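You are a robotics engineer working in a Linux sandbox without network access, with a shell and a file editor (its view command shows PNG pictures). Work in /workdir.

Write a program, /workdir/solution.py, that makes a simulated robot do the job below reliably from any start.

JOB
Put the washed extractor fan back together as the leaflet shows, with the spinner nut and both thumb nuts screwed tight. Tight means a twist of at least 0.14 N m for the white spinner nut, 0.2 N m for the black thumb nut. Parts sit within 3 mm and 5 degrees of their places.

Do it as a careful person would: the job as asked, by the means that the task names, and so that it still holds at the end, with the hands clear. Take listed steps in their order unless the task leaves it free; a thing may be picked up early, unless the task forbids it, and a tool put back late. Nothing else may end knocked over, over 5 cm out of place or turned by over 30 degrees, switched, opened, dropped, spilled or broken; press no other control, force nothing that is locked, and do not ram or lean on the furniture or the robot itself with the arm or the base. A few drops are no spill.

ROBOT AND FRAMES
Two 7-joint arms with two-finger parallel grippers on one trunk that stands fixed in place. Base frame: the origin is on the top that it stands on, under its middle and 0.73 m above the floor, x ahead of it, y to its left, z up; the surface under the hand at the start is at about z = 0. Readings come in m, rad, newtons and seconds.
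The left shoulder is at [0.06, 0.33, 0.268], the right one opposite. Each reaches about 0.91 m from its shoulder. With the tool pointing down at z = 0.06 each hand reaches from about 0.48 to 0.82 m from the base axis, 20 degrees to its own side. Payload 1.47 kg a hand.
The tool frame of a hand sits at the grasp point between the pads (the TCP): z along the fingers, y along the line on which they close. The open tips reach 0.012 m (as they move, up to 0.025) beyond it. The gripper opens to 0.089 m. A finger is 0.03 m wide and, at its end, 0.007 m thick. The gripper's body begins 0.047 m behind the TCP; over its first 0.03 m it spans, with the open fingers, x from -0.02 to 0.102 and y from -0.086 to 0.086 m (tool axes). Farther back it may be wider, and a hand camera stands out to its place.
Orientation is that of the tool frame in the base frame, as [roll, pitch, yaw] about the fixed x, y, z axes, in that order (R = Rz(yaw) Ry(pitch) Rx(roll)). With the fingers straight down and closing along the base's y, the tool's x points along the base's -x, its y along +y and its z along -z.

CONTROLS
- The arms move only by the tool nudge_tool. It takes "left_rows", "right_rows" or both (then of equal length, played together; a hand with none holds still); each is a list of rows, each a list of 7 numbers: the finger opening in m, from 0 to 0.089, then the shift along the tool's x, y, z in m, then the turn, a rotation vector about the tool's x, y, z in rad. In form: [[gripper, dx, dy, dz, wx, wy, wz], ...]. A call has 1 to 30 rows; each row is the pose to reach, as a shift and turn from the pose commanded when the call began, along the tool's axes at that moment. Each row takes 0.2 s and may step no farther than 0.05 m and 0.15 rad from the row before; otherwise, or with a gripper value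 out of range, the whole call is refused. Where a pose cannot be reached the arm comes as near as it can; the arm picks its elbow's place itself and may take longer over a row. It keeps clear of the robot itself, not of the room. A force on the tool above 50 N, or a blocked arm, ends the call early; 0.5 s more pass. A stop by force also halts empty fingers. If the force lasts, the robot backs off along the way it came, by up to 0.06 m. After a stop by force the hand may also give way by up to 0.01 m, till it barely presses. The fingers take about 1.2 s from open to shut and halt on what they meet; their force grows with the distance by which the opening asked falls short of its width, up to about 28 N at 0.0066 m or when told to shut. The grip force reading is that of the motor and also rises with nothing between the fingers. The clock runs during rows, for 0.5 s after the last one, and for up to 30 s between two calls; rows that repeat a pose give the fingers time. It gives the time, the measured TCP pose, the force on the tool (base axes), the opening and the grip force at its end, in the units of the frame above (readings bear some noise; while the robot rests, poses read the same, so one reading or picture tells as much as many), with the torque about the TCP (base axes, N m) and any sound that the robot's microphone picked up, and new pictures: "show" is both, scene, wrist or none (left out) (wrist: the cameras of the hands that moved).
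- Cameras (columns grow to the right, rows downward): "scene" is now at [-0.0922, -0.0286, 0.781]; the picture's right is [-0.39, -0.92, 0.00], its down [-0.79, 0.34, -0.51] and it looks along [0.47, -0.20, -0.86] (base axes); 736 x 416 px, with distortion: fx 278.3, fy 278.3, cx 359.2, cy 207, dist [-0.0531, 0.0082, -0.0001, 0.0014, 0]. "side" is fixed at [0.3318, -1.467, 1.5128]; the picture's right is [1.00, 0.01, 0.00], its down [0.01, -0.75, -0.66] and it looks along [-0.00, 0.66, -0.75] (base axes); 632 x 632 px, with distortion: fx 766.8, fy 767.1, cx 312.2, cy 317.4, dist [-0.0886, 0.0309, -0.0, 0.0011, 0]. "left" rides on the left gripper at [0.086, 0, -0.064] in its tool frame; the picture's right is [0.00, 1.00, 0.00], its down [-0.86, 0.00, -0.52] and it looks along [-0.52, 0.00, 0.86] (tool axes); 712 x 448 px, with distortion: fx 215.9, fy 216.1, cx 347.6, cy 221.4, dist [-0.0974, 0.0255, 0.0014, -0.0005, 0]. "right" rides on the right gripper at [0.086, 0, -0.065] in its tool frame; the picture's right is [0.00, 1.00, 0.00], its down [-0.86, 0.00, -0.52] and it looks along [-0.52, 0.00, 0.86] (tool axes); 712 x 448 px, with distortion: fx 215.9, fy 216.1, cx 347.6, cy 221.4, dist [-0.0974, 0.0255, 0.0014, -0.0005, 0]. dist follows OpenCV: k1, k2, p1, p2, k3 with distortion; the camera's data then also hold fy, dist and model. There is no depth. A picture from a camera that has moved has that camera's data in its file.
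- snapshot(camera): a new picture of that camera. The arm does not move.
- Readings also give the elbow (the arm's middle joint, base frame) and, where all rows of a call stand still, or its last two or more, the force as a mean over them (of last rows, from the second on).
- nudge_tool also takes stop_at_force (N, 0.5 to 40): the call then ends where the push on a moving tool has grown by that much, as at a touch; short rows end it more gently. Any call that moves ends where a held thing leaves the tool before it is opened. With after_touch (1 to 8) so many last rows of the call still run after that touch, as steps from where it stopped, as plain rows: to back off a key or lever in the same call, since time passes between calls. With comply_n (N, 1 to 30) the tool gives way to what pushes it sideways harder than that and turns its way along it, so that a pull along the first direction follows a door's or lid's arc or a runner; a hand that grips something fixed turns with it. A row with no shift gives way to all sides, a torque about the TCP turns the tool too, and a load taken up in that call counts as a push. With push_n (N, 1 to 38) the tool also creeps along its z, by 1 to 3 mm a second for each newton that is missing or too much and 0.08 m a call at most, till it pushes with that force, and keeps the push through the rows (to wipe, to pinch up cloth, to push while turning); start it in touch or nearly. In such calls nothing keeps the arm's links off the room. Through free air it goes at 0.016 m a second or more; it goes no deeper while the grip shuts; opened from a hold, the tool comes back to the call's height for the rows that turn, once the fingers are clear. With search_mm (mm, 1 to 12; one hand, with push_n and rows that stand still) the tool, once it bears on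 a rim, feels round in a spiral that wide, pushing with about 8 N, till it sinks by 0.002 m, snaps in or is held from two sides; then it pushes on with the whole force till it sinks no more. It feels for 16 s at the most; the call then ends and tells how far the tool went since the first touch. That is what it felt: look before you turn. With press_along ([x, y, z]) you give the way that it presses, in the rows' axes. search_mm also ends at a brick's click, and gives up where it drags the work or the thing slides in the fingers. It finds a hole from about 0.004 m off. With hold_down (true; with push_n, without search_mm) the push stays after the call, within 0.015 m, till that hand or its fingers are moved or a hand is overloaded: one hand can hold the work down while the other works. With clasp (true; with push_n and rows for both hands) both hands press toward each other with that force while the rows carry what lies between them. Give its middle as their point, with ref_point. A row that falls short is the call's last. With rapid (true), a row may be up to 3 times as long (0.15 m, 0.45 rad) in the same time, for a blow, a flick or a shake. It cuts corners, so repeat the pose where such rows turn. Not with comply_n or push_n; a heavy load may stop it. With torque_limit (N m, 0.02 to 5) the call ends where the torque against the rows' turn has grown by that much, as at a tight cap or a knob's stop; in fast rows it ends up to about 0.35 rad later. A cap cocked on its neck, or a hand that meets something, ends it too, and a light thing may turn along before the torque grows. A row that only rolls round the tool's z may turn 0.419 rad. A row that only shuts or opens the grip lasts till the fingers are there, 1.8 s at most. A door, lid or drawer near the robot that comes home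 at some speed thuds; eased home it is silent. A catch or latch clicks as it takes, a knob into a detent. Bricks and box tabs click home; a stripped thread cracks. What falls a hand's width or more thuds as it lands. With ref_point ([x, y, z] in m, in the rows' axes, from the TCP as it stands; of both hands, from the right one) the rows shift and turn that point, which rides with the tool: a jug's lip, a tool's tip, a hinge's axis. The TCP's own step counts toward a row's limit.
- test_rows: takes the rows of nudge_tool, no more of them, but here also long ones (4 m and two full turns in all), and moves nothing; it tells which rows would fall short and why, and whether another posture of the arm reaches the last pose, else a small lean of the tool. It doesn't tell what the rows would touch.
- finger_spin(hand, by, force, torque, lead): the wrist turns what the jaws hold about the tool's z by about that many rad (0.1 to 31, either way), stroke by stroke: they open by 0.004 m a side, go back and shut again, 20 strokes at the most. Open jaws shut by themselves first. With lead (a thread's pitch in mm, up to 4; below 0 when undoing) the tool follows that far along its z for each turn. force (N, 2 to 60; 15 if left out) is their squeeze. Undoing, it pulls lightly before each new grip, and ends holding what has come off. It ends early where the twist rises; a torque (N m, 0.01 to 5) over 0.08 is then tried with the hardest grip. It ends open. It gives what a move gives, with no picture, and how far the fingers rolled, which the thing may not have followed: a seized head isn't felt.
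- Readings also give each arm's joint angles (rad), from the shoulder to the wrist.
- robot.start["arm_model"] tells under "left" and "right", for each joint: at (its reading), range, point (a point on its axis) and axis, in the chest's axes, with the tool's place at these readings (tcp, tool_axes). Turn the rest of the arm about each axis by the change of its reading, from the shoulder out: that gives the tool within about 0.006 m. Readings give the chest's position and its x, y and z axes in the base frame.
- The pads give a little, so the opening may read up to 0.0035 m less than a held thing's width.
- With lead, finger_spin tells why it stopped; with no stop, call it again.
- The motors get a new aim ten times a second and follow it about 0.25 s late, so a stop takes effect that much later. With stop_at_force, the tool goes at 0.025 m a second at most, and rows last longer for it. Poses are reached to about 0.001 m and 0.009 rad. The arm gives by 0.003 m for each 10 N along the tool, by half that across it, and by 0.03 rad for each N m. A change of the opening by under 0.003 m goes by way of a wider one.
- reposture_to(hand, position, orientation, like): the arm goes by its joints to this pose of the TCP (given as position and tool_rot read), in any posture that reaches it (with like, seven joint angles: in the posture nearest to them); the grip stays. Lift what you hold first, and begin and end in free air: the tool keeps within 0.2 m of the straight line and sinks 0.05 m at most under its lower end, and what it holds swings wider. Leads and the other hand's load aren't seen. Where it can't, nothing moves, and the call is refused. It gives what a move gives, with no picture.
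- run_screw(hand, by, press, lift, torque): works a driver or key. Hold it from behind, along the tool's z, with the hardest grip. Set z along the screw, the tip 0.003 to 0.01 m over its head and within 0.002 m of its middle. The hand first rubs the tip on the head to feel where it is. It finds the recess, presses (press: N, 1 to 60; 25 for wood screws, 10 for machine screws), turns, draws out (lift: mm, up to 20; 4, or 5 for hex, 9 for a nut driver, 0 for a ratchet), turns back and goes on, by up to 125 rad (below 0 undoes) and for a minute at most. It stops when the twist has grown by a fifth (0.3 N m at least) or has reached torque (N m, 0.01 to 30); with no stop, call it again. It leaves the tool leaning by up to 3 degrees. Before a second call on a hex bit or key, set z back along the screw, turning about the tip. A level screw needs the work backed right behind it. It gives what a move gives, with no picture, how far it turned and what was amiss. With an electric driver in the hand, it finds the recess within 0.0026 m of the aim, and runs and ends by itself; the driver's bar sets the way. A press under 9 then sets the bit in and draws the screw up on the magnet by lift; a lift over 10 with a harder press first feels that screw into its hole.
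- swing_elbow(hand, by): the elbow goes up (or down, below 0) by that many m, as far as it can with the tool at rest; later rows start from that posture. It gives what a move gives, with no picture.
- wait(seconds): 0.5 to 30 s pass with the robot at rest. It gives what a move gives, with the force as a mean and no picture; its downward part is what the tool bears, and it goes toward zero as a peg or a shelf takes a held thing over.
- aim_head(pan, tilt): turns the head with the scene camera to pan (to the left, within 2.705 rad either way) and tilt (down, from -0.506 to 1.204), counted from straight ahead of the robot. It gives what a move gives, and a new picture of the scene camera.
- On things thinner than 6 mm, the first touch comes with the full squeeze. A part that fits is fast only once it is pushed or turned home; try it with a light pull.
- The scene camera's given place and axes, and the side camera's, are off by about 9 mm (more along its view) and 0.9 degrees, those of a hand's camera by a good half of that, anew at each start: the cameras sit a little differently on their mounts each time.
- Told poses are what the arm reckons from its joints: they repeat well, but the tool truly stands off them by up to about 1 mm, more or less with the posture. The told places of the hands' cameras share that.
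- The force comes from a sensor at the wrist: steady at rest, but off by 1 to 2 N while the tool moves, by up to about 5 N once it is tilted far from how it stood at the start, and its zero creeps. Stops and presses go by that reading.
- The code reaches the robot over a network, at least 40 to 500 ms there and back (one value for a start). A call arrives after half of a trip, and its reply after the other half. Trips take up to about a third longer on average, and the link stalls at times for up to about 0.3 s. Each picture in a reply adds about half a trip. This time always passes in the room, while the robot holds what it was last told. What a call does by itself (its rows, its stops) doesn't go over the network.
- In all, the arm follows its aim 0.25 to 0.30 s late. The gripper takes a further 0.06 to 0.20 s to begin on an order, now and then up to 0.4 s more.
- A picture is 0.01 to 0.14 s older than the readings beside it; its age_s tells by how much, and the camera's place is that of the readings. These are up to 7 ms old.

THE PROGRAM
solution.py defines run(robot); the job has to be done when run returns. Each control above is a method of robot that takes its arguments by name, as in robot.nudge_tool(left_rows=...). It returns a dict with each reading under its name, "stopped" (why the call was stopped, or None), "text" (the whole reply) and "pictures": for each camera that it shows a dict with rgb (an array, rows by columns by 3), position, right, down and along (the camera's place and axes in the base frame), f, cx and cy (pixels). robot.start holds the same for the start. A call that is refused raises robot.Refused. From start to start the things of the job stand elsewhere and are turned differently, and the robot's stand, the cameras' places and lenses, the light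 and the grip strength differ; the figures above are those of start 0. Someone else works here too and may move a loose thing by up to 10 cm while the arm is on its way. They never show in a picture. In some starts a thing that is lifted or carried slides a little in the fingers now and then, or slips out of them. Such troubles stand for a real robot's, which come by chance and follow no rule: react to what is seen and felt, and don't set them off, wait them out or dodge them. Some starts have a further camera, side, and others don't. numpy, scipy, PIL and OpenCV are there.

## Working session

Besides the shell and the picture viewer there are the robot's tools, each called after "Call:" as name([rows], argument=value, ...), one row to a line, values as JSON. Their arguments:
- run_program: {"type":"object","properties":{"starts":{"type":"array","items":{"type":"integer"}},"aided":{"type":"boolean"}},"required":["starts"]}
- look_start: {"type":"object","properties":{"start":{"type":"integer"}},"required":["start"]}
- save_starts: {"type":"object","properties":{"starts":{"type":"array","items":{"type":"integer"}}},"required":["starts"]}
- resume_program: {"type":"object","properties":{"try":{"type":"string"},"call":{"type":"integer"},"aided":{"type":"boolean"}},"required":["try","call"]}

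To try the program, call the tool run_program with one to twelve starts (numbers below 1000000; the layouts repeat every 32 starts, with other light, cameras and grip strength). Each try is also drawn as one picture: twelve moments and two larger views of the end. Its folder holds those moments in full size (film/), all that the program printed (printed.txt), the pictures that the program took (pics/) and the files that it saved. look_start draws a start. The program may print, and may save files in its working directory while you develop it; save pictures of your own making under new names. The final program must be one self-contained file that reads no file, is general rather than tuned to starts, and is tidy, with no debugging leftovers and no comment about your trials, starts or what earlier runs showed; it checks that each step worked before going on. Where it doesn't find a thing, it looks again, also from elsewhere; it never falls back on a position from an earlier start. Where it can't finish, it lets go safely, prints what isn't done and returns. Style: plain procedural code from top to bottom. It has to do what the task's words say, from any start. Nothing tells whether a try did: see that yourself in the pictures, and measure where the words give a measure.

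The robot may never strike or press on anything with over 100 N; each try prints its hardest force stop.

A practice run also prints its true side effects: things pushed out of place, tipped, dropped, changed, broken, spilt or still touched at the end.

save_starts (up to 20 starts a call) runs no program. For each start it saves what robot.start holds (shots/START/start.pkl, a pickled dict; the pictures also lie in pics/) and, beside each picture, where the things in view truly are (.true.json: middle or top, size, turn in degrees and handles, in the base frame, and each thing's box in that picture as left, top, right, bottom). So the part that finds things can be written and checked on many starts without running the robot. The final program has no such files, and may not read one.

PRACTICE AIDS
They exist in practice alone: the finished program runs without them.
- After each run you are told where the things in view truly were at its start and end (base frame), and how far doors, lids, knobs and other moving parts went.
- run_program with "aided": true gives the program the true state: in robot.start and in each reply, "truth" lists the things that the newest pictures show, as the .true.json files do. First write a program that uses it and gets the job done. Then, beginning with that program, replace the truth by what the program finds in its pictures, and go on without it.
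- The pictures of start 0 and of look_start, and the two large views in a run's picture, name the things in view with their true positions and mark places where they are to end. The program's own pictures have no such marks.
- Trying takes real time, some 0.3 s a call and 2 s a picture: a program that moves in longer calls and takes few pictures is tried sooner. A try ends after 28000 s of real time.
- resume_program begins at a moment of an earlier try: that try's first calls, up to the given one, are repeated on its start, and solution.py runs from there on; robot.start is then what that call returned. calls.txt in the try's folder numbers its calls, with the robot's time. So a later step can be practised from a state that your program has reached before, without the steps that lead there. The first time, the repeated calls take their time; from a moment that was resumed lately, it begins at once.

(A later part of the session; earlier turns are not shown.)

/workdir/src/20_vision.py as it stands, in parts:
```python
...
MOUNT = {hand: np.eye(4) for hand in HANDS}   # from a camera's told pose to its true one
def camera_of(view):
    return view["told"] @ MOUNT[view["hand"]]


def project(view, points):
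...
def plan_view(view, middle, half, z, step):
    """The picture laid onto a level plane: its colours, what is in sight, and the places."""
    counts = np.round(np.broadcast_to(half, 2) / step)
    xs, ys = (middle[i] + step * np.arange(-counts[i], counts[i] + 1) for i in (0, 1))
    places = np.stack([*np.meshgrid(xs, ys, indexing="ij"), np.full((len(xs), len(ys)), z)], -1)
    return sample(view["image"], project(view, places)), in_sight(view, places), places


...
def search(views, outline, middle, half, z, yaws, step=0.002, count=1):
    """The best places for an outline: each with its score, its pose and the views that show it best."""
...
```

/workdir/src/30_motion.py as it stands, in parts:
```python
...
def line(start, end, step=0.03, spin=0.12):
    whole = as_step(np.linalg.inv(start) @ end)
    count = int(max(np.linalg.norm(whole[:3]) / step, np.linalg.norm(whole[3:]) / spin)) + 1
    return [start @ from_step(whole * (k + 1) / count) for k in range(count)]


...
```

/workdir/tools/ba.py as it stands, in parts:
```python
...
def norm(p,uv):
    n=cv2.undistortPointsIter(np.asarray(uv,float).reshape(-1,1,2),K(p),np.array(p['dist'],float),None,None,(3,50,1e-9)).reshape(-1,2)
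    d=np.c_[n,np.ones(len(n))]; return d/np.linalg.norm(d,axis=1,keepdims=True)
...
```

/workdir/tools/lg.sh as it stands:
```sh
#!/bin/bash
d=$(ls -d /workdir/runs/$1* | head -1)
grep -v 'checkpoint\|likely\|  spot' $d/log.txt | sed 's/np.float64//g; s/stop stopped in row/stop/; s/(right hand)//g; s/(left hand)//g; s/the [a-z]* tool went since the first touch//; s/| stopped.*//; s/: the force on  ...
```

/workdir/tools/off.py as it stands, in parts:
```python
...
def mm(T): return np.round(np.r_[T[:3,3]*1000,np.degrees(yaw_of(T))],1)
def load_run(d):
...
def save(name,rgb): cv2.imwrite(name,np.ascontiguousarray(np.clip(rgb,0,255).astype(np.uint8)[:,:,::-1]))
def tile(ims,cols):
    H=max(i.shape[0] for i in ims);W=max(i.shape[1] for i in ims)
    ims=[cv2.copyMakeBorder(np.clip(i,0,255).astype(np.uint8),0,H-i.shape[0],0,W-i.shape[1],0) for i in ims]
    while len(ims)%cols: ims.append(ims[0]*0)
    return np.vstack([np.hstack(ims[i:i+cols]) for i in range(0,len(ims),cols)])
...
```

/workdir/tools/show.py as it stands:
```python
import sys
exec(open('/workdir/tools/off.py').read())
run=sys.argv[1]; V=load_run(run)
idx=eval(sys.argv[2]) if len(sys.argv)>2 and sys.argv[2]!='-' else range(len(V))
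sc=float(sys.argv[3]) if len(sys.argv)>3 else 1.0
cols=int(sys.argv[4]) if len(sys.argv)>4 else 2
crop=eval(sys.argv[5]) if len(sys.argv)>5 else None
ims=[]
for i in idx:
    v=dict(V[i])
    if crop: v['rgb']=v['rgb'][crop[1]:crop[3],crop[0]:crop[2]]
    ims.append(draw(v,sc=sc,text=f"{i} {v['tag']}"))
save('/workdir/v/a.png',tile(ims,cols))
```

```bash
cd /workdir && for s in 3 19 32 33 37 38 39 40 46 55 58 63; do echo "== $s"; grep -h "in hand" runs/028_start$s/log.txt | grep step | sed 's/np.float64//g; s/  */ /g; s/ nominal.*truth//; s/ gap.*//; s/in hand//; s/\[ /[/g; s/ \]/]/g' | grep -v True | cut -c1-150; done
```

```text
== 3
[475 c171 v48]  [0.5 0.6 -0. 0. 0. -0.1] 0.88 False step 0.141 [0.7 0.7 0.7 0.7] [([393, -201], [115, 134], 0.0, 0)]
== 19
[533 c183 v54]  [0.5 -0.2 0. 0. -0. 0.5] 0.84 False step 0.141 [0.4 0.4 0.3 0.2] [([395, 99], [116, 135], -1.0, 0)]
== 32
[612 c240 v82]  [1. 0.9 0. -0. -0. -0.4] 0.91 False step 0.152 [1.8 1.8 1.8 1.8] [([389, -201], [116, 135], 0.0, 0)]
[660 c265 v88]  [1.7 1.1 0. -0. -0. -0.6] 0.88 False step 0.15 [] [([370, -202], [123, 142], 0.0, 0)]
== 33
[462 c169 v47]  [1. -1. 0. 0. 0. -0.2] 0.97 False step 0.134 [-0.1 -0. -0. -0.] [([447, 49], [115, 134], 0.0, 0)]
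== 37
[510 c181 v50]  [0.7 -0.1 -0. -0. 0. -0.2] 0.94 False step 0.143 [-0.1 -0.1 -0.1 -0.2] [([395, -199], [116, 135], 0.0, 0)]
== 38
[496 c169 v45]  [0.2 -0.3 -0. -0. -0. 0.] 0.54 False step 0.127 [] [([395, -198], [116, 135], 0.0, 0)]
[506 c178 v47]  [0. -0.6 -0. 0. -0. 0.] 0.61 False step 0.134 [] [([393, -200], [117, 136], 0.0, 0)]
[539 c194 v51]  [0.2 -0.6 0. -0. 0. -0.] 0.5 False step 0.138 [] [([373, -202], [116, 136], 0.0, 0)]
[550 c203 v53]  [0.2 -0.4 0. 0. 0. 0.] 0.57 False step 0.132 [] [([372, -200], [116, 135], 0.0, 0)]
[584 c219 v57]  [-0.2 -0.8 0. 0. 0. 0.] 0.5 False step 0.131 [] [([350, -201], [116, 135], 0.0, 0)]
[595 c228 v59]  [-1. -0.5 0. -0. 0. -0.] 0.54 False step 0.121 [] [([350, -199], [116, 135], 0.0, 0)]
[631 c246 v63]  [0.5 -0.6 0. -0. -0. 0.] 0.61 False step 0.134 [] [([329, -200], [115, 135], 0.0, 0)]
[642 c255 v65]  [0.7 -0.6 0. -0. 0. 0.1] 0.64 False step 0.123 [] [([328, -201], [116, 135], 0.0, 0)]
[674 c272 v69]  [0.2 -0.3 0. -0. 0. 0.] 0.5 False step 0.129 [] [([306, -200], [116, 135], 0.0, 0)]
[686 c281 v71]  [-2. -0.3 0. 0. -0. 0.1] 0.5 False step 0.125 [] [([306, -198], [116, 135], 0.0, 0)]
[716 c297 v75]  [0.5 -0.5 -0. -0. -0. -0.4] 0.5 False step 0.121 [] [([284, -201], [116, 135], 0.0, 0)]
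[728 c306 v77]  [-0.5 -0.9 0. -0. 0. -0.5] 0.5 False step 0.12 [] [([285, -199], [115, 135], 0.0, 0)]
[768 c325 v81]  [0.5 -0.3 0. -0. -0. 0.1] 0.54 False step 0.135 [] [([262, -200], [116, 135], 0.0, 0)]
[780 c334 v83]  [-0.2 -1. 0. -0. 0. -0.1] 0.44 False step 0.125 [] [([262, -199], [113, 133], 1.0, 0)]
== 39
[510 c196 v59]  [0.5 -1.1 0. -0. 0. -0.3] 0.84 False step 0.126 [0.9 0.9 0.9 0.9] [([445, -202], [116, 135], 0.0, 0)]
== 40
[585 c204 v53]  [0.5 0.5 0. -0. 0. -0.4] 0.78 False step 0.132 [0.1 0.2 0.3 0.4] [([443, 51], [115, 134], 0.0, 0)]
[692 c255 v66]  [1.5 0.4 0. -0. 0. -0.4] 0.94 False step 0.128 [-2.8 -2.7 -2.7 -2.6] [([404, 50], [114, 133], 0.0, 0)]
[738 c281 v72]  [0.5 1. 0. 0. -0. -0.4] 0.94 False step 0.126 [-4. -4. -4. -4.] [([381, 51], [113, 132], 0.0, 0)]
== 46
[511 c198 v53]  [0.5 -0.9 0. 0. -0. 0.4] 0.66 False step 0.129 [0.1 0.1 0. -0.1] [([395, -202], [115, 134], -1.0, 0)]
[754 c316 v79]  [0.7 -0.2 0. 0. 0. -0.6] 0.75 False step 0.134 [-2.6 -2.5 -2.5 -2.6] [([263, -200], [113, 132], -1.0, 0)]
== 55
[552 c206 v58]  [0.2 0.9 0. -0. -0. 0.2] 0.91 False step 0.129 [0.5 0.5 0.5 0.5] [([443, 50], [115, 134], 0.0, 0)]
== 58
[578 c197 v52]  [0.7 -0.8 0. -0. 0. 0.3] 0.69 False step 0.136 [0.5 0.5 0.5 0.4] [([395, -200], [115, 135], 0.0, 0)]
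== 63
[556 c227 v62]  [0.2 -0.2 0. -0. -0. 0.2] 0.5 False step 0.136 [0.4 0.5 0.6 0.6] [([394, 1], [116, 135], 0.0, 0)]
```

```bash
cd /workdir && tools/lg.sh 028_start37 190 | awk '/^\[4[6-9][0-9] |^\[5[0-5][0-9] /' | head -40; echo; tools/lg.sh 028_start19 200 | awk '/^\[1[0-7][0-9] /' | head -20; echo;  tools/lg.sh 028_start40 200 | awk '/^\[5[0-5][0-9] /' | head -20
```

```text
[465 c161 v44] INSTALL slat 0
[476 c164 v45] choice 0.01 [225.4 -590.5 2.7 -90.2] [0. 0. -27.5 0. 0. 0.] of 2
[480 c166 v46] hover [224.8 -590.6 5.8 -90.3] 0.89 truth [([224,-590],[4,23],0.0,0)]
[483 c168 v46] TROUBLE a finger came down on something beside the slat [225.8 -590. 40.2 -90.] F[-0.9 -0.8 0.8] gap 10.0 stop 7 force
[486 c170 v47] then [([202,-590],[4,23],0.0,0),([224,-590],[4,23],0.0,0),([246,-590],[4,23],0.0,0),([268,-590],[4,23],0.0,0),([290,-590],[4,23],0.0,0),([312,-590],[4,23],0.0,0),([334,-590],[
[486 c170 v47] INSTALL slat 1
[495 c173 v48] choice 0.31 [247.5 -591.2 2.7 -90.2] [0. 0. -27.5 0. 0. 0.] of 2
[500 c175 v49] hover [247.1 -590.9 4.3 -90.3] 0.94 truth [([246,-590],[4,23],0.0,0)]
[504 c178 v49] shut [246.9 -590.7 31.2 -90.2] F[-1.5 -1.2 0.2] gap 4.0
[510 c181 v50] in hand [0.7 -0.1 -0. -0. 0. -0.2] 0.94 False step 0.143 [-0.1 -0.1 -0.1 -0.2] nominal [395.8 -199.6 116.7 -90.3] truth [([395,-199],[116,135],0.0,0)] gap 0.004
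[510 c181 v50] track [330.1 -200.3 0. -0.3] 0.77 123 truth [([308,-200],[0,114],0.0,0)]
[510 c181 v50] TROUBLE the slat has slid in the fingers [395.8 -199.4 143.9 -90.3] F[-0.9 -1.1 -0.5] gap 4.0
[511 c183 v51] then [([202,-590],[4,23],0.0,0),([224,-590],[4,23],0.0,0),([395,-199],[148,167],0.0,0),([268,-590],[4,23],0.0,0),([290,-590],[4,23],0.0,0),([312,-590],[4,23],0.0,0),([334,-590
[511 c183 v51] INSTALL slat 2
[518 c188 v51] squared [430. -200.9 116.1 -90.3] F[-0.8 -0.9 -0.3] gap 4.0
[520 c189 v51] TROUBLE the right hand was stopped on its way (stopped in row 5 : the held thing left the tool; the commanded pose is now the measured one) [396.2 -201.2 144.2 -90.3] F[-1. -0
[522 c191 v52] then [([202,-590],[4,23],0.0,0),([224,-590],[4,23],0.0,0),([444,-200],[0,4],-10.0,90),([268,-590],[4,23],0.0,0),([290,-590],[4,23],0.0,0),([312,-590],[4,23],0.0,0),([334,-590]
[522 c191 v52] INSTALL slat 3
[536 c196 v54] choice 0.31 [203.4 -590.3 2.4 -90.2] [0. 0. -27.5 0. 0. 0.] of 2
[542 c198 v55] hover [203.1 -590.6 4.3 -90.3] 0.91 truth [([202,-590],[4,23],0.0,0)]
[546 c201 v55] shut [202.8 -590.7 31.5 -90.4] F[-1.2 -1.2 0.1] gap 4.0
[552 c204 v56] in hand [0.7 0.3 0. 0. -0. -0.1] 0.97 True step 0.139 [1.7 1.7 1.6 1.5] nominal [395.1 -200.2 115. -90.3] truth [([395,-200],[115,134],0.0,0)] gap 0.004
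[552 c204 v56] track [329.8 -200.4 0. -0.2] 0.68 123 truth [([308,-200],[0,114],0.0,0)]
[557 c208 v56] lowered 7.2 [395.9 -200.3 123.7 -90.3] F[-0.8 -1.1 -0.1] gap 4.0 stop 4 force
[559 c209 v56] pushed 0.1 [395.5 -200.1 116.6 -90.3] F[-0.7 -1. -0.1] gap 4.0

[103 c53 v19] track [329.1 101. 0. 0.2] 0.89 192 truth [([307,100],[0,114],0.0,0)]
[103 c53 v19] check [-0. -0. -1.2 0. 0. 0.] 0.61 truth [([330,100],[28,40],233.0,0)]
[103 c53 v19] INSTALL propeller 0
[109 c56 v20] choice 0.89 [263.8 -113.5 1.6 -15.] [0. 0. -38.5 0. 0. 0.] of 140
[113 c58 v21] hover [263.8 -113.5 1.7 -15.] 0.0 truth [([340,-111],[4,30],2.0,0)]
[113 c58 v21] TROUBLE the propeller is no longer where it was [263.9 -114.1 77.7 -15.] F[0. -0.2 0.1] gap 49.6
[115 c60 v22] then [([340,-111],[4,30],2.0,0)]
[115 c60 v22] INSTALL propeller 1
[120 c63 v23] choice 0.94 [338.9 -108.8 0.9 15.] [0. 0. -38.5 0. 0. 0.] of 132
[125 c65 v24] hover [338.1 -109.6 4.4 15.] 0.85 truth [([340,-111],[4,30],2.0,0)]
[130 c68 v24] shut [338.5 -109.3 43.1 15.] F[-0.5 -0.7 3.5] gap 38.8
[133 c70 v24] TROUBLE the right hand was stopped on its way (stopped in row 2 : the held thing left the tool; the commanded pose is now the measured one) [338.1 -109.8 93.9 15.] F[-0.1 0.2 0.1] gap 0.
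[135 c72 v25] then [([338,-112],[4,30],-6.0,0)]
[135 c72 v25] INSTALL propeller 2
[140 c75 v26] choice 0.87 [336.6 -110.3 1.5 -24.7] [0. 0. -38.5 0. 0. 0.] of 126
[144 c77 v27] hover [337.2 -110.8 5.2 -24.7] 0.77 truth [([338,-112],[4,30],-6.0,0)]
[150 c80 v27] shut [336.4 -110.2 43.1 -25.] F[1.1 -0.4 3.2] gap 37.2
[155 c83 v28] in hand [-0.6 -0. 0. -0. 0. -0.] 0.92 True nominal [328.4 101.1 94.2 0.2] truth [([330,101],[94,121],22.0,0)] gap 0.0372
[155 c83 v28] track [329. 100.9 0. 0.2] 0.78 192 truth [([307,100],[0,114],0.0,0)]
[160 c85 v28] lowered -0.0 [328.7 101. 79.1 0.2] F[0.1 0.3 0.5] gap 37.2 stop 10 force

[500 c167 v44] choice 0.26 [356.9 304.4 4.7 -0.2] [0. -97. -30.5 0. 0. 0.] of 1
[506 c169 v45] hover [356.9 304.2 4.3 -0.1] 0.78 truth [([358,304],[4,27],0.0,0)]
[511 c172 v45] shut [356.9 400.6 34.2 0.1] F[0.8 0.5 -0.1] gap 33.9
[514 c174 v45] TROUBLE the left hand was stopped on its way (stopped in row 1 : the held thing left the tool; the commanded pose is now the measured one) [357.6 400.8 75.8 0.2] F[0.8 0.7 1.1] gap 0.0 
[515 c176 v46] then [([359,308],[4,27],0.0,0)]
[515 c176 v46] INSTALL panel 1
[525 c179 v47] choice 0.77 [357.8 308.7 4.7 0.1] [0. -97. -30.5 0. 0. 0.] of 1
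[530 c181 v48] hover [357.8 308.5 4. 0.] 0.78 truth [([359,308],[4,27],0.0,0)]
[536 c184 v48] shut [357.5 405.6 38.2 0.] F[0.4 0.2 0.9] gap 33.9
[542 c187 v49] in hand [0.3 -0.3 -0.7 -0. -0.3 0.2] 0.71 True nominal [376.7 -9.5 151.3 -0.] truth [([378,-9],[152,175],0.0,0)] gap 0.0339
[542 c187 v49] track [377.9 50.3 0. -0.2] 0.98 58 truth [([358,50],[0,114],0.0,0)]
[549 c189 v49] lowered 0.7 [376.9 146.9 118.3 0.] F[0.8 0.6 -0.9] gap 33.9 stop 9 force
[552 c192 v50] check [-0.6 -0.4 0. 0. 0.1 0.1] 0.84 truth [([378,49],[84,107],0.0,0)]
[557 c193 v50] INSTALL slat 0
```

```bash
cd /workdir && cat > /tmp/t2.py <<'E'
import re,glob,numpy as np
for d in sorted(glob.glob('/workdir/runs/028_*')):
    part=''
    for l in open(d+'/log.txt'):
        m=re.search(r'INSTALL (.*) \d',l)
        if m: part=m[1]
        m=re.search(r'v(\d+)\]\s+in hand \[([^\]]*)\] ([\d.]+) (\w+).*nominal \[([^\]]*)\] truth (.*) gap (.*)',l)
        if m:
            s=np.array(m[2].split(),float); n=np.array(m[5].split(),float); T=eval(m[6])
            if not T: print(d[-7:],part,'no truth',s); continue
            T=T[0]; dz=T[1][0]-n[2]; dxy=np.array(T[0])-n[:2]
            if np.abs(s[:3]).max()>1.8 or abs(s[3:]).max()>1.5 or float(m[3])<.55 and part!='slat' or T[3]>0 or np.abs(dxy).max()>2.6 or abs(dz)>2.6:
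                print(d[-7:],'v'+m[1],part,s,m[3],m[4],'true dxy',np.round(dxy,1),'dz',round(dz,1),'tilt',T[3],'gap',m[7])
E
python3 /tmp/t2.py | sed 's/  */ /g'
```

```text
start19 v150 clamp bar [-1.6 0.8 0.6 4.3 -0.7 0.5] 0.91 True true dxy [-1.3 -0.1] dz -2.1 tilt 2 gap 0.014
start19 v154 clamp bar [-1.8 0.6 0.7 -0.3 -0.5 0.8] 0.75 True true dxy [-1.2 -1.1] dz -0.5 tilt 2 gap 0.014
start19 v158 thumb nut [-0.4 0.4 0. -0. 0. -0. ] 0.61 True true dxy [-243.1 -224. ] dz -132.8 tilt 0 gap 0.026
_start3 v15 collar [ 2.4 -0.6 0. 0. -0. -0. ] 0.56 True true dxy [ 0.6 -0.6] dz -1.2 tilt 0 gap 0.0241
_start3 v30 oil trap [ 2.4 -0.1 -1.8 0. -1. 0.3] 0.72 True true dxy [-0.3 1.2] dz -0.2 tilt 0 gap 0.0028
_start3 v86 thumb nut [ 1.6 -0.1 -0. -0. -0. 0. ] 0.55 True true dxy [ 169.5 -238.5] dz -131.5 tilt 0 gap 0.0269
start32 v56 propeller [ 1.9 0.6 -0. -0. -0. -0. ] 0.79 True true dxy [-1.2 0.7] dz -0.3 tilt 0 gap 0.0372
start32 v88 slat [ 1.7 1.1 0. -0. -0. -0.6] 0.88 False true dxy [ 0.8 -1.7] dz 7.2 tilt 0 gap 0.0041
start32 v168 clamp bar [-1.1 0.3 0.7 2.4 -0.8 0.4] 0.7 True true dxy [ 0.1 -0.4] dz -0.8 tilt 0 gap 0.014
start32 v176 thumb nut [ 1.9 0.5 -0. -0. 0. 0. ] 0.55 True true dxy [ 58.1 -236.6] dz -126.8 tilt 0 gap 0.026
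start32 v180 thumb nut [-0.5 0.8 -0. -0. -0. -0. ] 0.52 True true dxy [ 0.3 -0.5] dz 0.2 tilt 0 gap 0.0267
start33 v21 propeller [-0.5 0.7 -0. 0. 0. 0. ] 0.81 True true dxy [2.6 1.1] dz -1.0 tilt 0 gap 0.0384
start33 v25 spinner nut [-2.4 0. -0. -0. -0. -0. ] 0.61 True true dxy [-0.9 -1.2] dz -0.6 tilt 0 gap 0.0308
start33 v43 panel [ 0.4 0.4 0.4 -0.3 -0.2 0.1] 0.71 True true dxy [-0.5 0.6] dz -1.0 tilt 1 gap 0.0341
start33 v85 thumb nut [-2.4 -0.7 -0. -0. 0. 0. ] 0.59 True true dxy [-1.1 -0.4] dz 0.5 tilt 0 gap 0.0252
start33 v89 thumb nut [-0.6 0.1 0. 0. 0. 0. ] 0.64 True true dxy [ 0.2 -196. ] dz -23.6 tilt 0 gap 0.026
start37 v119 thumb nut [-0.6 2. 0. 0. 0. -0. ] 0.43 False true dxy [ -2.1 -195.2] dz -23.0 tilt 0 gap 0.026
start37 v123 thumb nut [-1. 1.4 -0. -0. 0. -0. ] 0.65 True true dxy [ -0.7 -195.4] dz -23.9 tilt 0 gap 0.0248
start38 v19 propeller [-1.5 1.5 0. 0. -0. 0. ] 0.76 True true dxy [-3.5 1. ] dz 0.1 tilt 0 gap 0.0384
start38 v23 spinner nut [-2.5 0.9 0. -0. 0. -0. ] 0.66 True true dxy [-0.7 -0.6] dz 0.4 tilt 0 gap 0.0317
start38 v27 oil trap [-0.6 -0.8 0.5 -0. 1.3 1.1] 0.69 True true dxy [-0.5 -0.6] dz -8.1 tilt 6 gap 0.0029
start38 v71 slat [-2. -0.3 0. 0. -0. 0.1] 0.5 False true dxy [-0.4 3.2] dz 0.0 tilt 0 gap 0.0041
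start38 v83 slat [-0.2 -1. 0. -0. 0. -0.1] 0.44 False true dxy [-0.5 1.5] dz -2.9 tilt 0 gap 0.0041
start38 v87 clamp bar [-0.3 -0.7 0.8 2.5 -0.4 0.1] 0.75 True true dxy [-0.9 0.3] dz -0.4 tilt 0 gap 0.0139
start38 v97 thumb nut [-2.5 0.7 -0. 0. 0. 0. ] 0.47 True true dxy [-1.3 -0.8] dz 0.0 tilt 0 gap 0.0259
start38 v101 thumb nut [-1.7 0.6 0. -0. 0. -0. ] 0.48 True true dxy [ -0.7 -194.4] dz -24.2 tilt 0 gap 0.0269
start39 v15 collar [-0.8 0.2 0. 0. 0. -0. ] 0.42 False true dxy [1.1 0.1] dz -0.2 tilt 0 gap 0.0223
start39 v19 collar [-2.3 -0.3 0. 0. -0. 0. ] 0.5 True true dxy [ 0.1 -0.2] dz 0.2 tilt 0 gap 0.0232
start39 v23 propeller [-2.5 -0.6 0. 0. 0. -0. ] 0.74 True true dxy [-3.9 0.5] dz -0.4 tilt 0 gap 0.0383
start39 v93 clamp bar [-0.6 1.4 0.2 2.1 -0.4 0. ] 0.7 True true dxy [-0.8 0.1] dz -0.9 tilt 1 gap 0.0139
start39 v97 thumb nut [ 0.3 -0.9 -0. -0. 0. -0. ] 0.67 True true dxy [ 185.4 -211.6] dz -131.1 tilt 0 gap 0.0252
start39 v101 thumb nut [-0. -1.3 -0. 0. -0. 0. ] 0.6 True true dxy [-0.3 -0.1] dz -1.1 tilt 1 gap 0.0267
start40 v15 collar [ 0.2 0. 0. -0. -0. -0. ] 0.69 True true dxy [0.9 0.6] dz 4.1 tilt 0 gap 0.0227
start40 v22 propeller [ 1.7 0.9 -0. 0. -0. -0. ] 0.59 True true dxy [-1.6 3.1] dz -0.6 tilt 0 gap 0.04
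start40 v28 spinner nut [ 0.5 0.8 0. 0. 0. -0. ] 0.49 True true dxy [-2. -0.1] dz -1.4 tilt 0 gap 0.0314
start40 v72 slat [ 0.5 1. 0. 0. -0. -0.4] 0.94 False true dxy [-1. 0.5] dz -3.0 tilt 0 gap 0.0038
start40 v101 thumb nut [ 1. 0.1 0. 0. -0. -0. ] 0.61 True true dxy [1.6 2.4] dz 3.3 tilt 0 gap 0.0269
start40 v119 thumb nut [ 0.7 1.4 0. 0. 0. -0. ] 0.57 True true dxy [ -2.7 -195.1] dz -24.1 tilt 0 gap 0.0269
start46 v22 propeller [ 0.1 1.1 0. -0. -0. 0. ] 0.82 True true dxy [2.7 0.4] dz -0.6 tilt 0 gap 0.0367
start46 v28 spinner nut [-3. 0.9 -0. 0. -0. -0. ] 0.56 True true dxy [-0.7 -1. ] dz -0.1 tilt 0 gap 0.0317
start46 v85 clamp bar [-0.3 -0.4 1. 2.3 -2.7 0.5] 0.93 True true dxy [-0.5 0.3] dz -6.7 tilt 2 gap 0.0141
start46 v93 thumb nut [-0.7 -0.1 0. 0. 0. -0. ] 0.52 True true dxy [-176.3 -193.8] dz -132.3 tilt 0 gap 0.026
start55 v37 oil trap [ 2.2 0.7 -1.2 0. -0.2 0.1] 0.72 True true dxy [-0.1 0.6] dz 0.6 tilt 0 gap 0.0027
start55 v98 clamp bar [-4.3 0.5 1.9 2.5 0.7 0.1] 0.68 True true dxy [ 1.3 -0.2] dz 0.0 tilt 0 gap 0.0139
start55 v102 clamp bar [-0.3 -1.3 0.5 -9.2 -0.3 0. ] 0.69 True true dxy [1.1 0.7] dz -0.2 tilt 0 gap 0.0139
start55 v112 thumb nut [ 0.8 1.5 -0. -0. 0. 0. ] 0.57 True true dxy [ -1.9 -197.2] dz -26.0 tilt 0 gap 0.0269
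start58 v27 spinner nut [-3.2 1.2 0. -0. 0. -0. ] 0.71 True true dxy [-1.1 -1.5] dz 0.1 tilt 1 gap 0.0316
start58 v31 oil trap [-2.4 0.5 0.3 0. -0.6 -0.1] 0.69 True true dxy [ 0.5 -1.3] dz -0.3 tilt 0 gap 0.0028
start58 v94 thumb nut [-2.6 0.9 -0. 0. 0. 0. ] 0.56 True true dxy [ 0.8 -196.3] dz -22.7 tilt 0 gap 0.0248
start63 v40 spinner nut [-2. 0.9 0. -0. 0. -0. ] 0.62 True true dxy [ 0.4 -0.8] dz 0.6 tilt 0 gap 0.0317
start63 v44 oil trap [-2.5 0. 0.2 -0. -0.1 -0. ] 0.69 True true dxy [-0.1 -0.8] dz 0.3 tilt 0 gap 0.0029
start63 v124 clamp bar [-0.4 -1.1 0.4 -2.5 -0.9 0.2] 0.75 True true dxy [-0.2 -0.7] dz -0.1 tilt 0 gap 0.014
start63 v128 thumb nut [-1.1 0.3 0. 0. -0. -0. ] 0.57 True true dxy [-0.7 -0.3] dz 0.3 tilt 1 gap 0.0259
start63 v133 thumb nut [-0.6 0.6 -0. 0. -0. 0. ] 0.56 True true dxy [ 1. -195.8] dz -24.6 tilt 0 gap 0.0252
```

```bash
cd /workdir && head -22 runs/028_start63/log.txt | sed 's/np.float64//g; s/  */ /g' | cut -c1-200; python3 tools/show.py 028_start63 "[13,14,15,16]" 1 2
```

```text
[0 c0 v-1] checkpoint 0
[44 c29 v12] frame right [328.6 -0.7 0. 0.3] [-5.5 4.3 -4.6 -0.4 0.6 -0.1]
[44 c29 v12] checkpoint 1
[44 c29 v12] INSTALL collar 0
[44 c29 v12] likely collar [((1.22), [116.5, -2.2]), ((1.07), [423.1, -327.6]), ((1.06), [477.4, -418.3]), ((0.66), [377.0, -457.4])]
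[51 c31 v13] spot collar 0.6 [118.2 -1.9 2. -1.6] 0.92 0.47
[51 c31 v13] spot collar 0.38 [170.8 -36.3 2. -0. ] 0.14 0.11
[51 c31 v13] spot collar 0.35 [170.5 23. 2. 0. ] 0.08 0.08
[51 c31 v13] spot collar 0.32 [26.4 26.7 2. -0. ] 0.31 0.28
[51 c31 v13] spot collar 0.31 [177.8 12.6 2. -7.3] 0.08 0.06
[51 c36 v13] choice 0.07 [118.2 -1.9 2. 148.4] [ 0. 0. -27.5 0. 0. 0. ] of 172
[60 c39 v14] hover [117.5 -2. -1.3 148.4] 0.25 truth [([118, -1], [0, 12], 61.0, 0)]
[60 c39 v14] TROUBLE the collar is no longer where it was [117.9 -1.2 67.8 148.2] F[0.2 0.2 0.2] M[-0.03 0.01 0. ] gap 36.4 grip 0.1 stop None
[62 c41 v15] then [([118, -1], [0, 12], 61.0, 0)]
[62 c41 v15] INSTALL collar 1
[62 c41 v15] likely collar [((1.22), [116.5, -2.2]), ((1.07), [423.1, -327.6]), ((1.06), [477.4, -418.3]), ((0.66), [377.0, -457.4])]
[71 c44 v16] spot collar 0.61 [118.1 -1.9 2. 1.4] 0.86 0.4
[71 c44 v16] spot collar 0.39 [177.1 30.6 2. 0.1] 0.11 0.14
[71 c44 v16] spot collar 0.39 [170.4 -37. 2. -0. ] 0.14 0.11
[71 c44 v16] spot collar 0.35 [177.8 7.8 2. -7. ] 0.11 0.11
[71 c44 v16] spot collar 0.33 [25.2 30.2 2. -0. ] 0.28 0.28
[71 c48 v16] choice 0.08 [118.1 -1.9 2. 151.4] [ 0. 0. -27.5 0. 0. 0. ] of 163
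```

View /workdir/v/a.png

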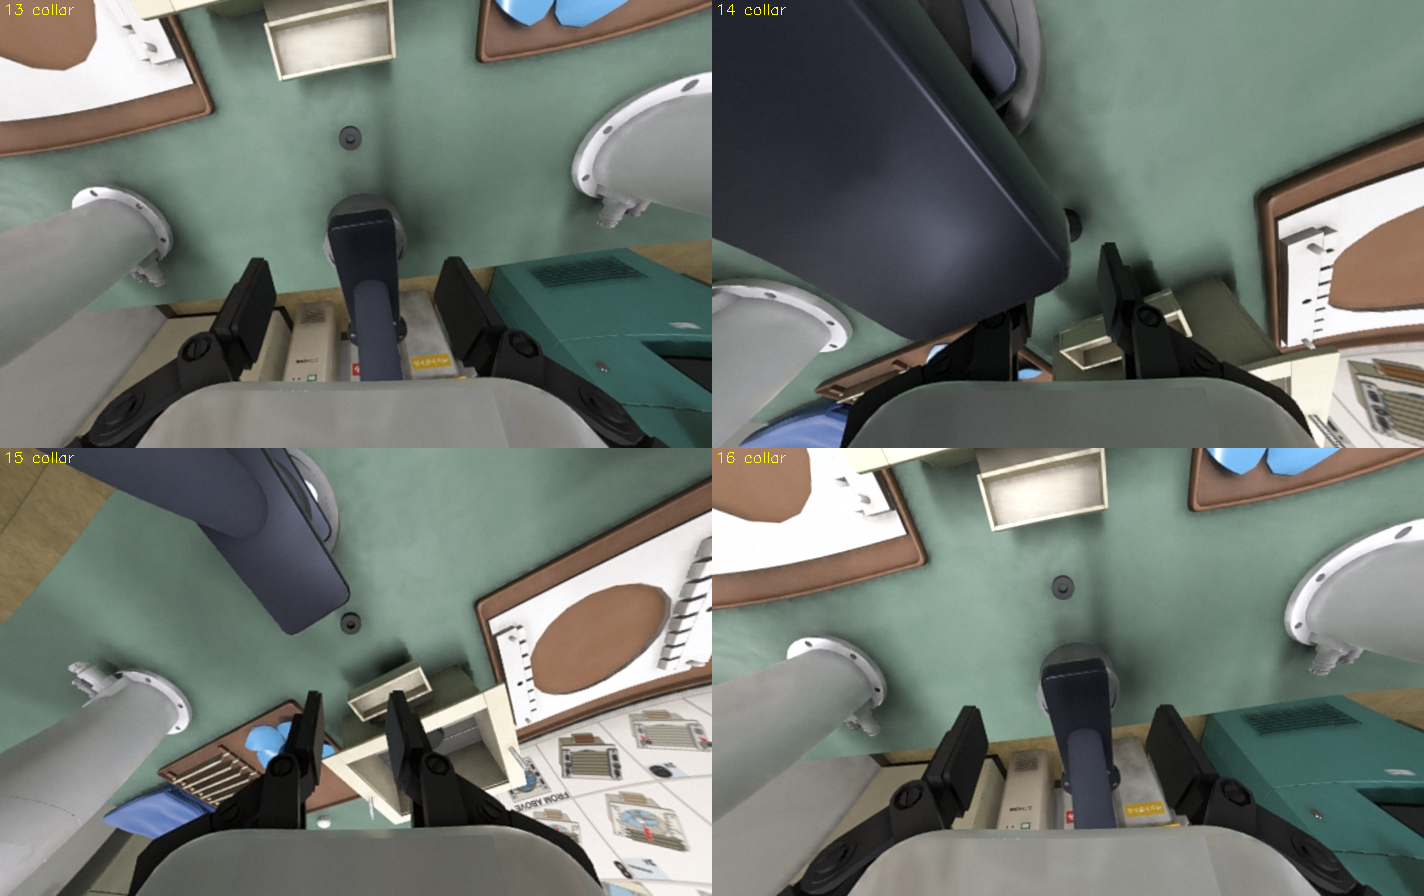

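```bash
cd /workdir && cat >> tools/off.py <<'E'
def tri(obs):
    "obs: [(view,(u,v))]"
    r=least_squares(lambda p: np.concatenate([project(v,p)-np.array(uv) for v,uv in obs]),np.r_[camera_of(obs[0][0])[:2,3],0.0])
    return np.round(r.x*1000,1),np.round(abs(r.fun).max(),1)
def onz(v,uv,z):
    r=least_squares(lambda p: project(v,np.r_[p,z])-np.array(uv),camera_of(v)[:2,3]); return np.round(r.x*1000,1)
E
cat > /tmp/t1.py <<'E'
exec(open('/workdir/tools/off.py').read())
V=load_run('028_start63')
for i in (13,14,15,16): print(mm(camera_of(V[i])))
print(tri([(V[13],(331,216)),(V[15],(292,634-448))]), tri([(V[13],(389,211)),(V[15],(349,597-448))]))
print(onz(V[13],(365,194),0.0),onz(V[13],(322,243),0.0),onz(V[13],(408,240),0.0))
print(onz(V[13],(573,175),0.005),onz(V[13],(700,73),0.005),onz(V[13],(610,225),0.03))
E
python3 /tmp/t1.py; python3 tools/show.py 028_start32 "[13,14,17,20,23,24]" 1 2
```

```text
[160.3  -4.9 245.1 -99.2]
[ 42.7  38.1 137.9  58.6]
[ 42.6  38.  245.1  58.5]
[162.1  -4.8 245.1 -99.5]
(array([ 75.3,  -2.6, 112. ]), np.float64(30.9)) (array([71.1, -2. , 70.7]), np.float64(30.0))
[ 47.1 -10. ] [-18.3  59.3] [-33.3 -62.2]
[  36.2 -273.5] [ 124.  -339.9] [ -31.5 -325.3]
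```

View /workdir/v/a.png

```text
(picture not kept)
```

```bash
cd /workdir && tools/lg.sh 028_start32 190 | head -24; tools/lg.sh 028_start46 190 | awk '/^\[(8[6-9]|9[0-6])[0-9] /' | grep -v then | head -20;  tools/lg.sh 028_start55 190 | head -12 | grep -v then
```

```text
[48 c29 v12] frame right [323.2 -200.7 0. -0.3] [1.7 -2. 4.5 -0.3 0.6 0.3]
[48 c29 v12] INSTALL collar 0
[60 c33 v13] choice 0.66 [156.6 -461.8 2. -90.] [1.4 0. -28.5 -0. -8.6 -0.] of 151
[64 c35 v14] hover [156.9 -460.3 -1.3 -90.] 0.81 truth [([156,-462],[0,12],74.0,0)]
[67 c37 v14] TROUBLE a finger came down on something beside the collar [156.8 -466.1 52.7 -89.9] F[0.2 0. 0.2] gap 36.4
[69 c39 v15] then [([156,-462],[0,12],74.0,0)]
[69 c39 v15] INSTALL collar 1
[76 c42 v16] choice 0.82 [156.6 -461.8 2. 15.] [-1.5 0. -30.3 -0. -21.5 -0.] of 151
[84 c45 v17] hover [156.6 -461.2 -0.3 15.] 0.58 truth [([156,-462],[0,12],74.0,0)]
[87 c47 v17] TROUBLE a finger came down on something beside the collar [159.1 -460.8 42. 15.] F[-0.6 1. 2.1] gap 36.0 stop 6 force
[89 c49 v18] then [([156,-462],[0,12],74.0,0)]
[89 c49 v18] INSTALL collar 2
[98 c53 v19] choice 1.13 [156.9 -462. 2. -27.7] [-3.6 0. -28.5 -0. -8.6 -0.] of 151
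[104 c55 v20] hover [156.7 -461.2 -0.5 -27.7] 0.83 truth [([156,-462],[0,12],74.0,0)]
[107 c57 v20] TROUBLE a finger came down on something beside the collar [158.4 -461.8 59.7 -27.7] F[0. -0.2 0.2] gap 35.6
[109 c59 v21] then [([156,-462],[0,12],74.0,0)]
[109 c59 v21] INSTALL collar 3
[116 c62 v22] choice 1.61 [156.8 -461.8 2. -93.2] [6.4 0. -28.5 -0. -8.6 -0.] of 151
[120 c64 v23] hover [157. -460.3 -1.5 -93.2] 0.78 truth [([156,-462],[0,12],74.0,0)]
[131 c67 v23] shut [156.7 -468. 31.1 -92.6] F[0.2 0.6 3.5] gap 26.0
[132 c68 v23] TROUBLE the collar slipped out of the fingers [155.5 -472.9 67. -93.2] F[0.5 0.3 -4.4] gap 26.7
[134 c70 v24] then [([150,-485],[143,156],65.0,1)]
[134 c70 v24] INSTALL collar 4
[236 c127 v52] TROUBLE the collar is not to be found [545.1 77.5 174.7 -53.8] F[0.6 -0.3 0.2] gap 88.8
[862 c375 v92] hover [400.2 -540.9 4.6 -75.1] 0.69 truth [([151,-492],[0,15],27.0,0)]
[866 c378 v92] shut [400.6 -540.5 35.7 -75.2] F[0. 0.4 0.3] gap 26.0
[873 c382 v93] in hand [-0.7 -0.1 0. 0. 0. -0.] 0.52 True nominal [327.3 -298.2 132.3 45.1] truth [([151,-492],[0,15],27.0,0)] gap 0.026
[873 c382 v93] track [328.3 -201.1 0. -0.6] 0.63 419 truth [([307,-202],[0,114],0.0,0)]
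[877 c385 v93] lowered 5.4 [327.8 -299.9 140.1 45.1] F[-0.3 0.8 0.9] gap 26.0 stop 5 force
[881 c386 v93] turned [327.2 -299.1 108. -69.3] [327.5 -299.7 139.7 -69.3] F[2.1 -1.4 3.5] gap 25.3
[882 c387 v93] pulled [326.4 -299.3 108. -69.3] [326.7 -299.9 139.7 -69.3] F[-1.6 -2.1 2.9] gap 25.3 stop 1 force
[886 c392 v94] track [328.2 -201.7 0. -1.1] 0.71 407 truth [([306,-202],[0,114],-1.0,0)]
[886 c392 v94] check [-0. 0. 4.1 0. 0. -0.] 0.5 truth [([151,-492],[0,15],27.0,0)]
[886 c392 v94] INSTALL thumb nut 0
[891 c395 v95] choice 0.6 [151.2 -492.6 2. -164.9] [5. 0. -31.5 0. 0. 0.] of 289
[894 c397 v96] hover [151.1 -493. 3.7 -164.9] 0.47 truth [([151,-492],[0,15],27.0,0)]
[898 c400 v96] shut [146.3 -495.7 39.1 -165.1] F[-0.9 0.6 4.8] gap 0.0
[900 c401 v96] TROUBLE the fingers did not close on the thumb nut [146.2 -495.5 39.1 -165.1] F[0.1 0.2 0.3] gap 38.1
[902 c403 v97] INSTALL thumb nut 1
[907 c406 v98] choice 0.53 [152.3 -496.3 2. -90.1] [0. 0. -31.5 0. 0. 0.] of 322
[911 c408 v99] hover [152.6 -495.5 -0.5 -90.1] 0.61 truth [([153,-496],[0,15],28.0,0)]
[920 c411 v99] shut [152.3 -495.7 31.8 -90.2] F[0.7 -0.1 0.5] gap 28.8
[921 c412 v99] TROUBLE the fingers did not close on the thumb nut [152.3 -496. 30.8 -90.2] F[-0.6 0.4 0.1] gap 38.1
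[923 c414 v100] INSTALL thumb nut 2
[55 c30 v12] frame right [380.4 50.5 0. 0.1] [-1. 4.1 -2.8 -0.7 0.6 -0.2]
[55 c30 v12] INSTALL collar 0
[71 c37 v15] choice 0.68 [426.4 -96.2 2. -75.1] [5. 0. -27.5 0. 0. 0.] of 72
[74 c39 v16] hover [426.6 -96.4 4.3 -75.1] 0.75 truth [([425,-97],[4,16],167.0,0)]
[78 c41 v16] TROUBLE a finger came down on something beside the collar [427.9 -101.2 38.6 -75.2] F[-0.3 0. 1.] gap 35.7 stop 7 force
[80 c43 v17] INSTALL collar 1
[85 c46 v18] choice 1.3 [426.4 -96. 2. -75.] [5. 0. -27.5 0. 0. 0.] of 72
[89 c48 v19] hover [426.5 -96.4 4.5 -75.] 0.67 truth [([425,-97],[4,16],167.0,0)]
[92 c50 v19] TROUBLE a finger came down on something beside the collar [427.3 -100.8 38.3 -74.9] F[-0.4 -0.1 1.7] gap 35.7 stop 7 force
[94 c52 v20] INSTALL collar 2
```

```bash
cd /workdir && cat > /tmp/t1.py <<'E'
exec(open('/workdir/tools/off.py').read())
ims=[]
for s in (32,3,37,38,46,58):
    V=load_run(f'028_start{s}')
    v=min(V[:13],key=lambda v:np.linalg.norm(camera_of(v)[:2,3]-[.3,-.52])); MOUNT['right']=V[14]['mount']
    c,seen,pl=plan_view(v,(.3,-.52),(.16,.21),.014,.0008)
    c=np.clip(c,0,255).astype(np.uint8).copy()
    for x in (.16,.2,.4,.44): cv2.line(c,(0,int((x-.14)/.0008)),(12,int((x-.14)/.0008)),(255,0,0))
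    ims.append(c)
save('/workdir/v/a.png',tile(ims,3))
E
python3 /tmp/t1.py
```

```text
(no output)
```

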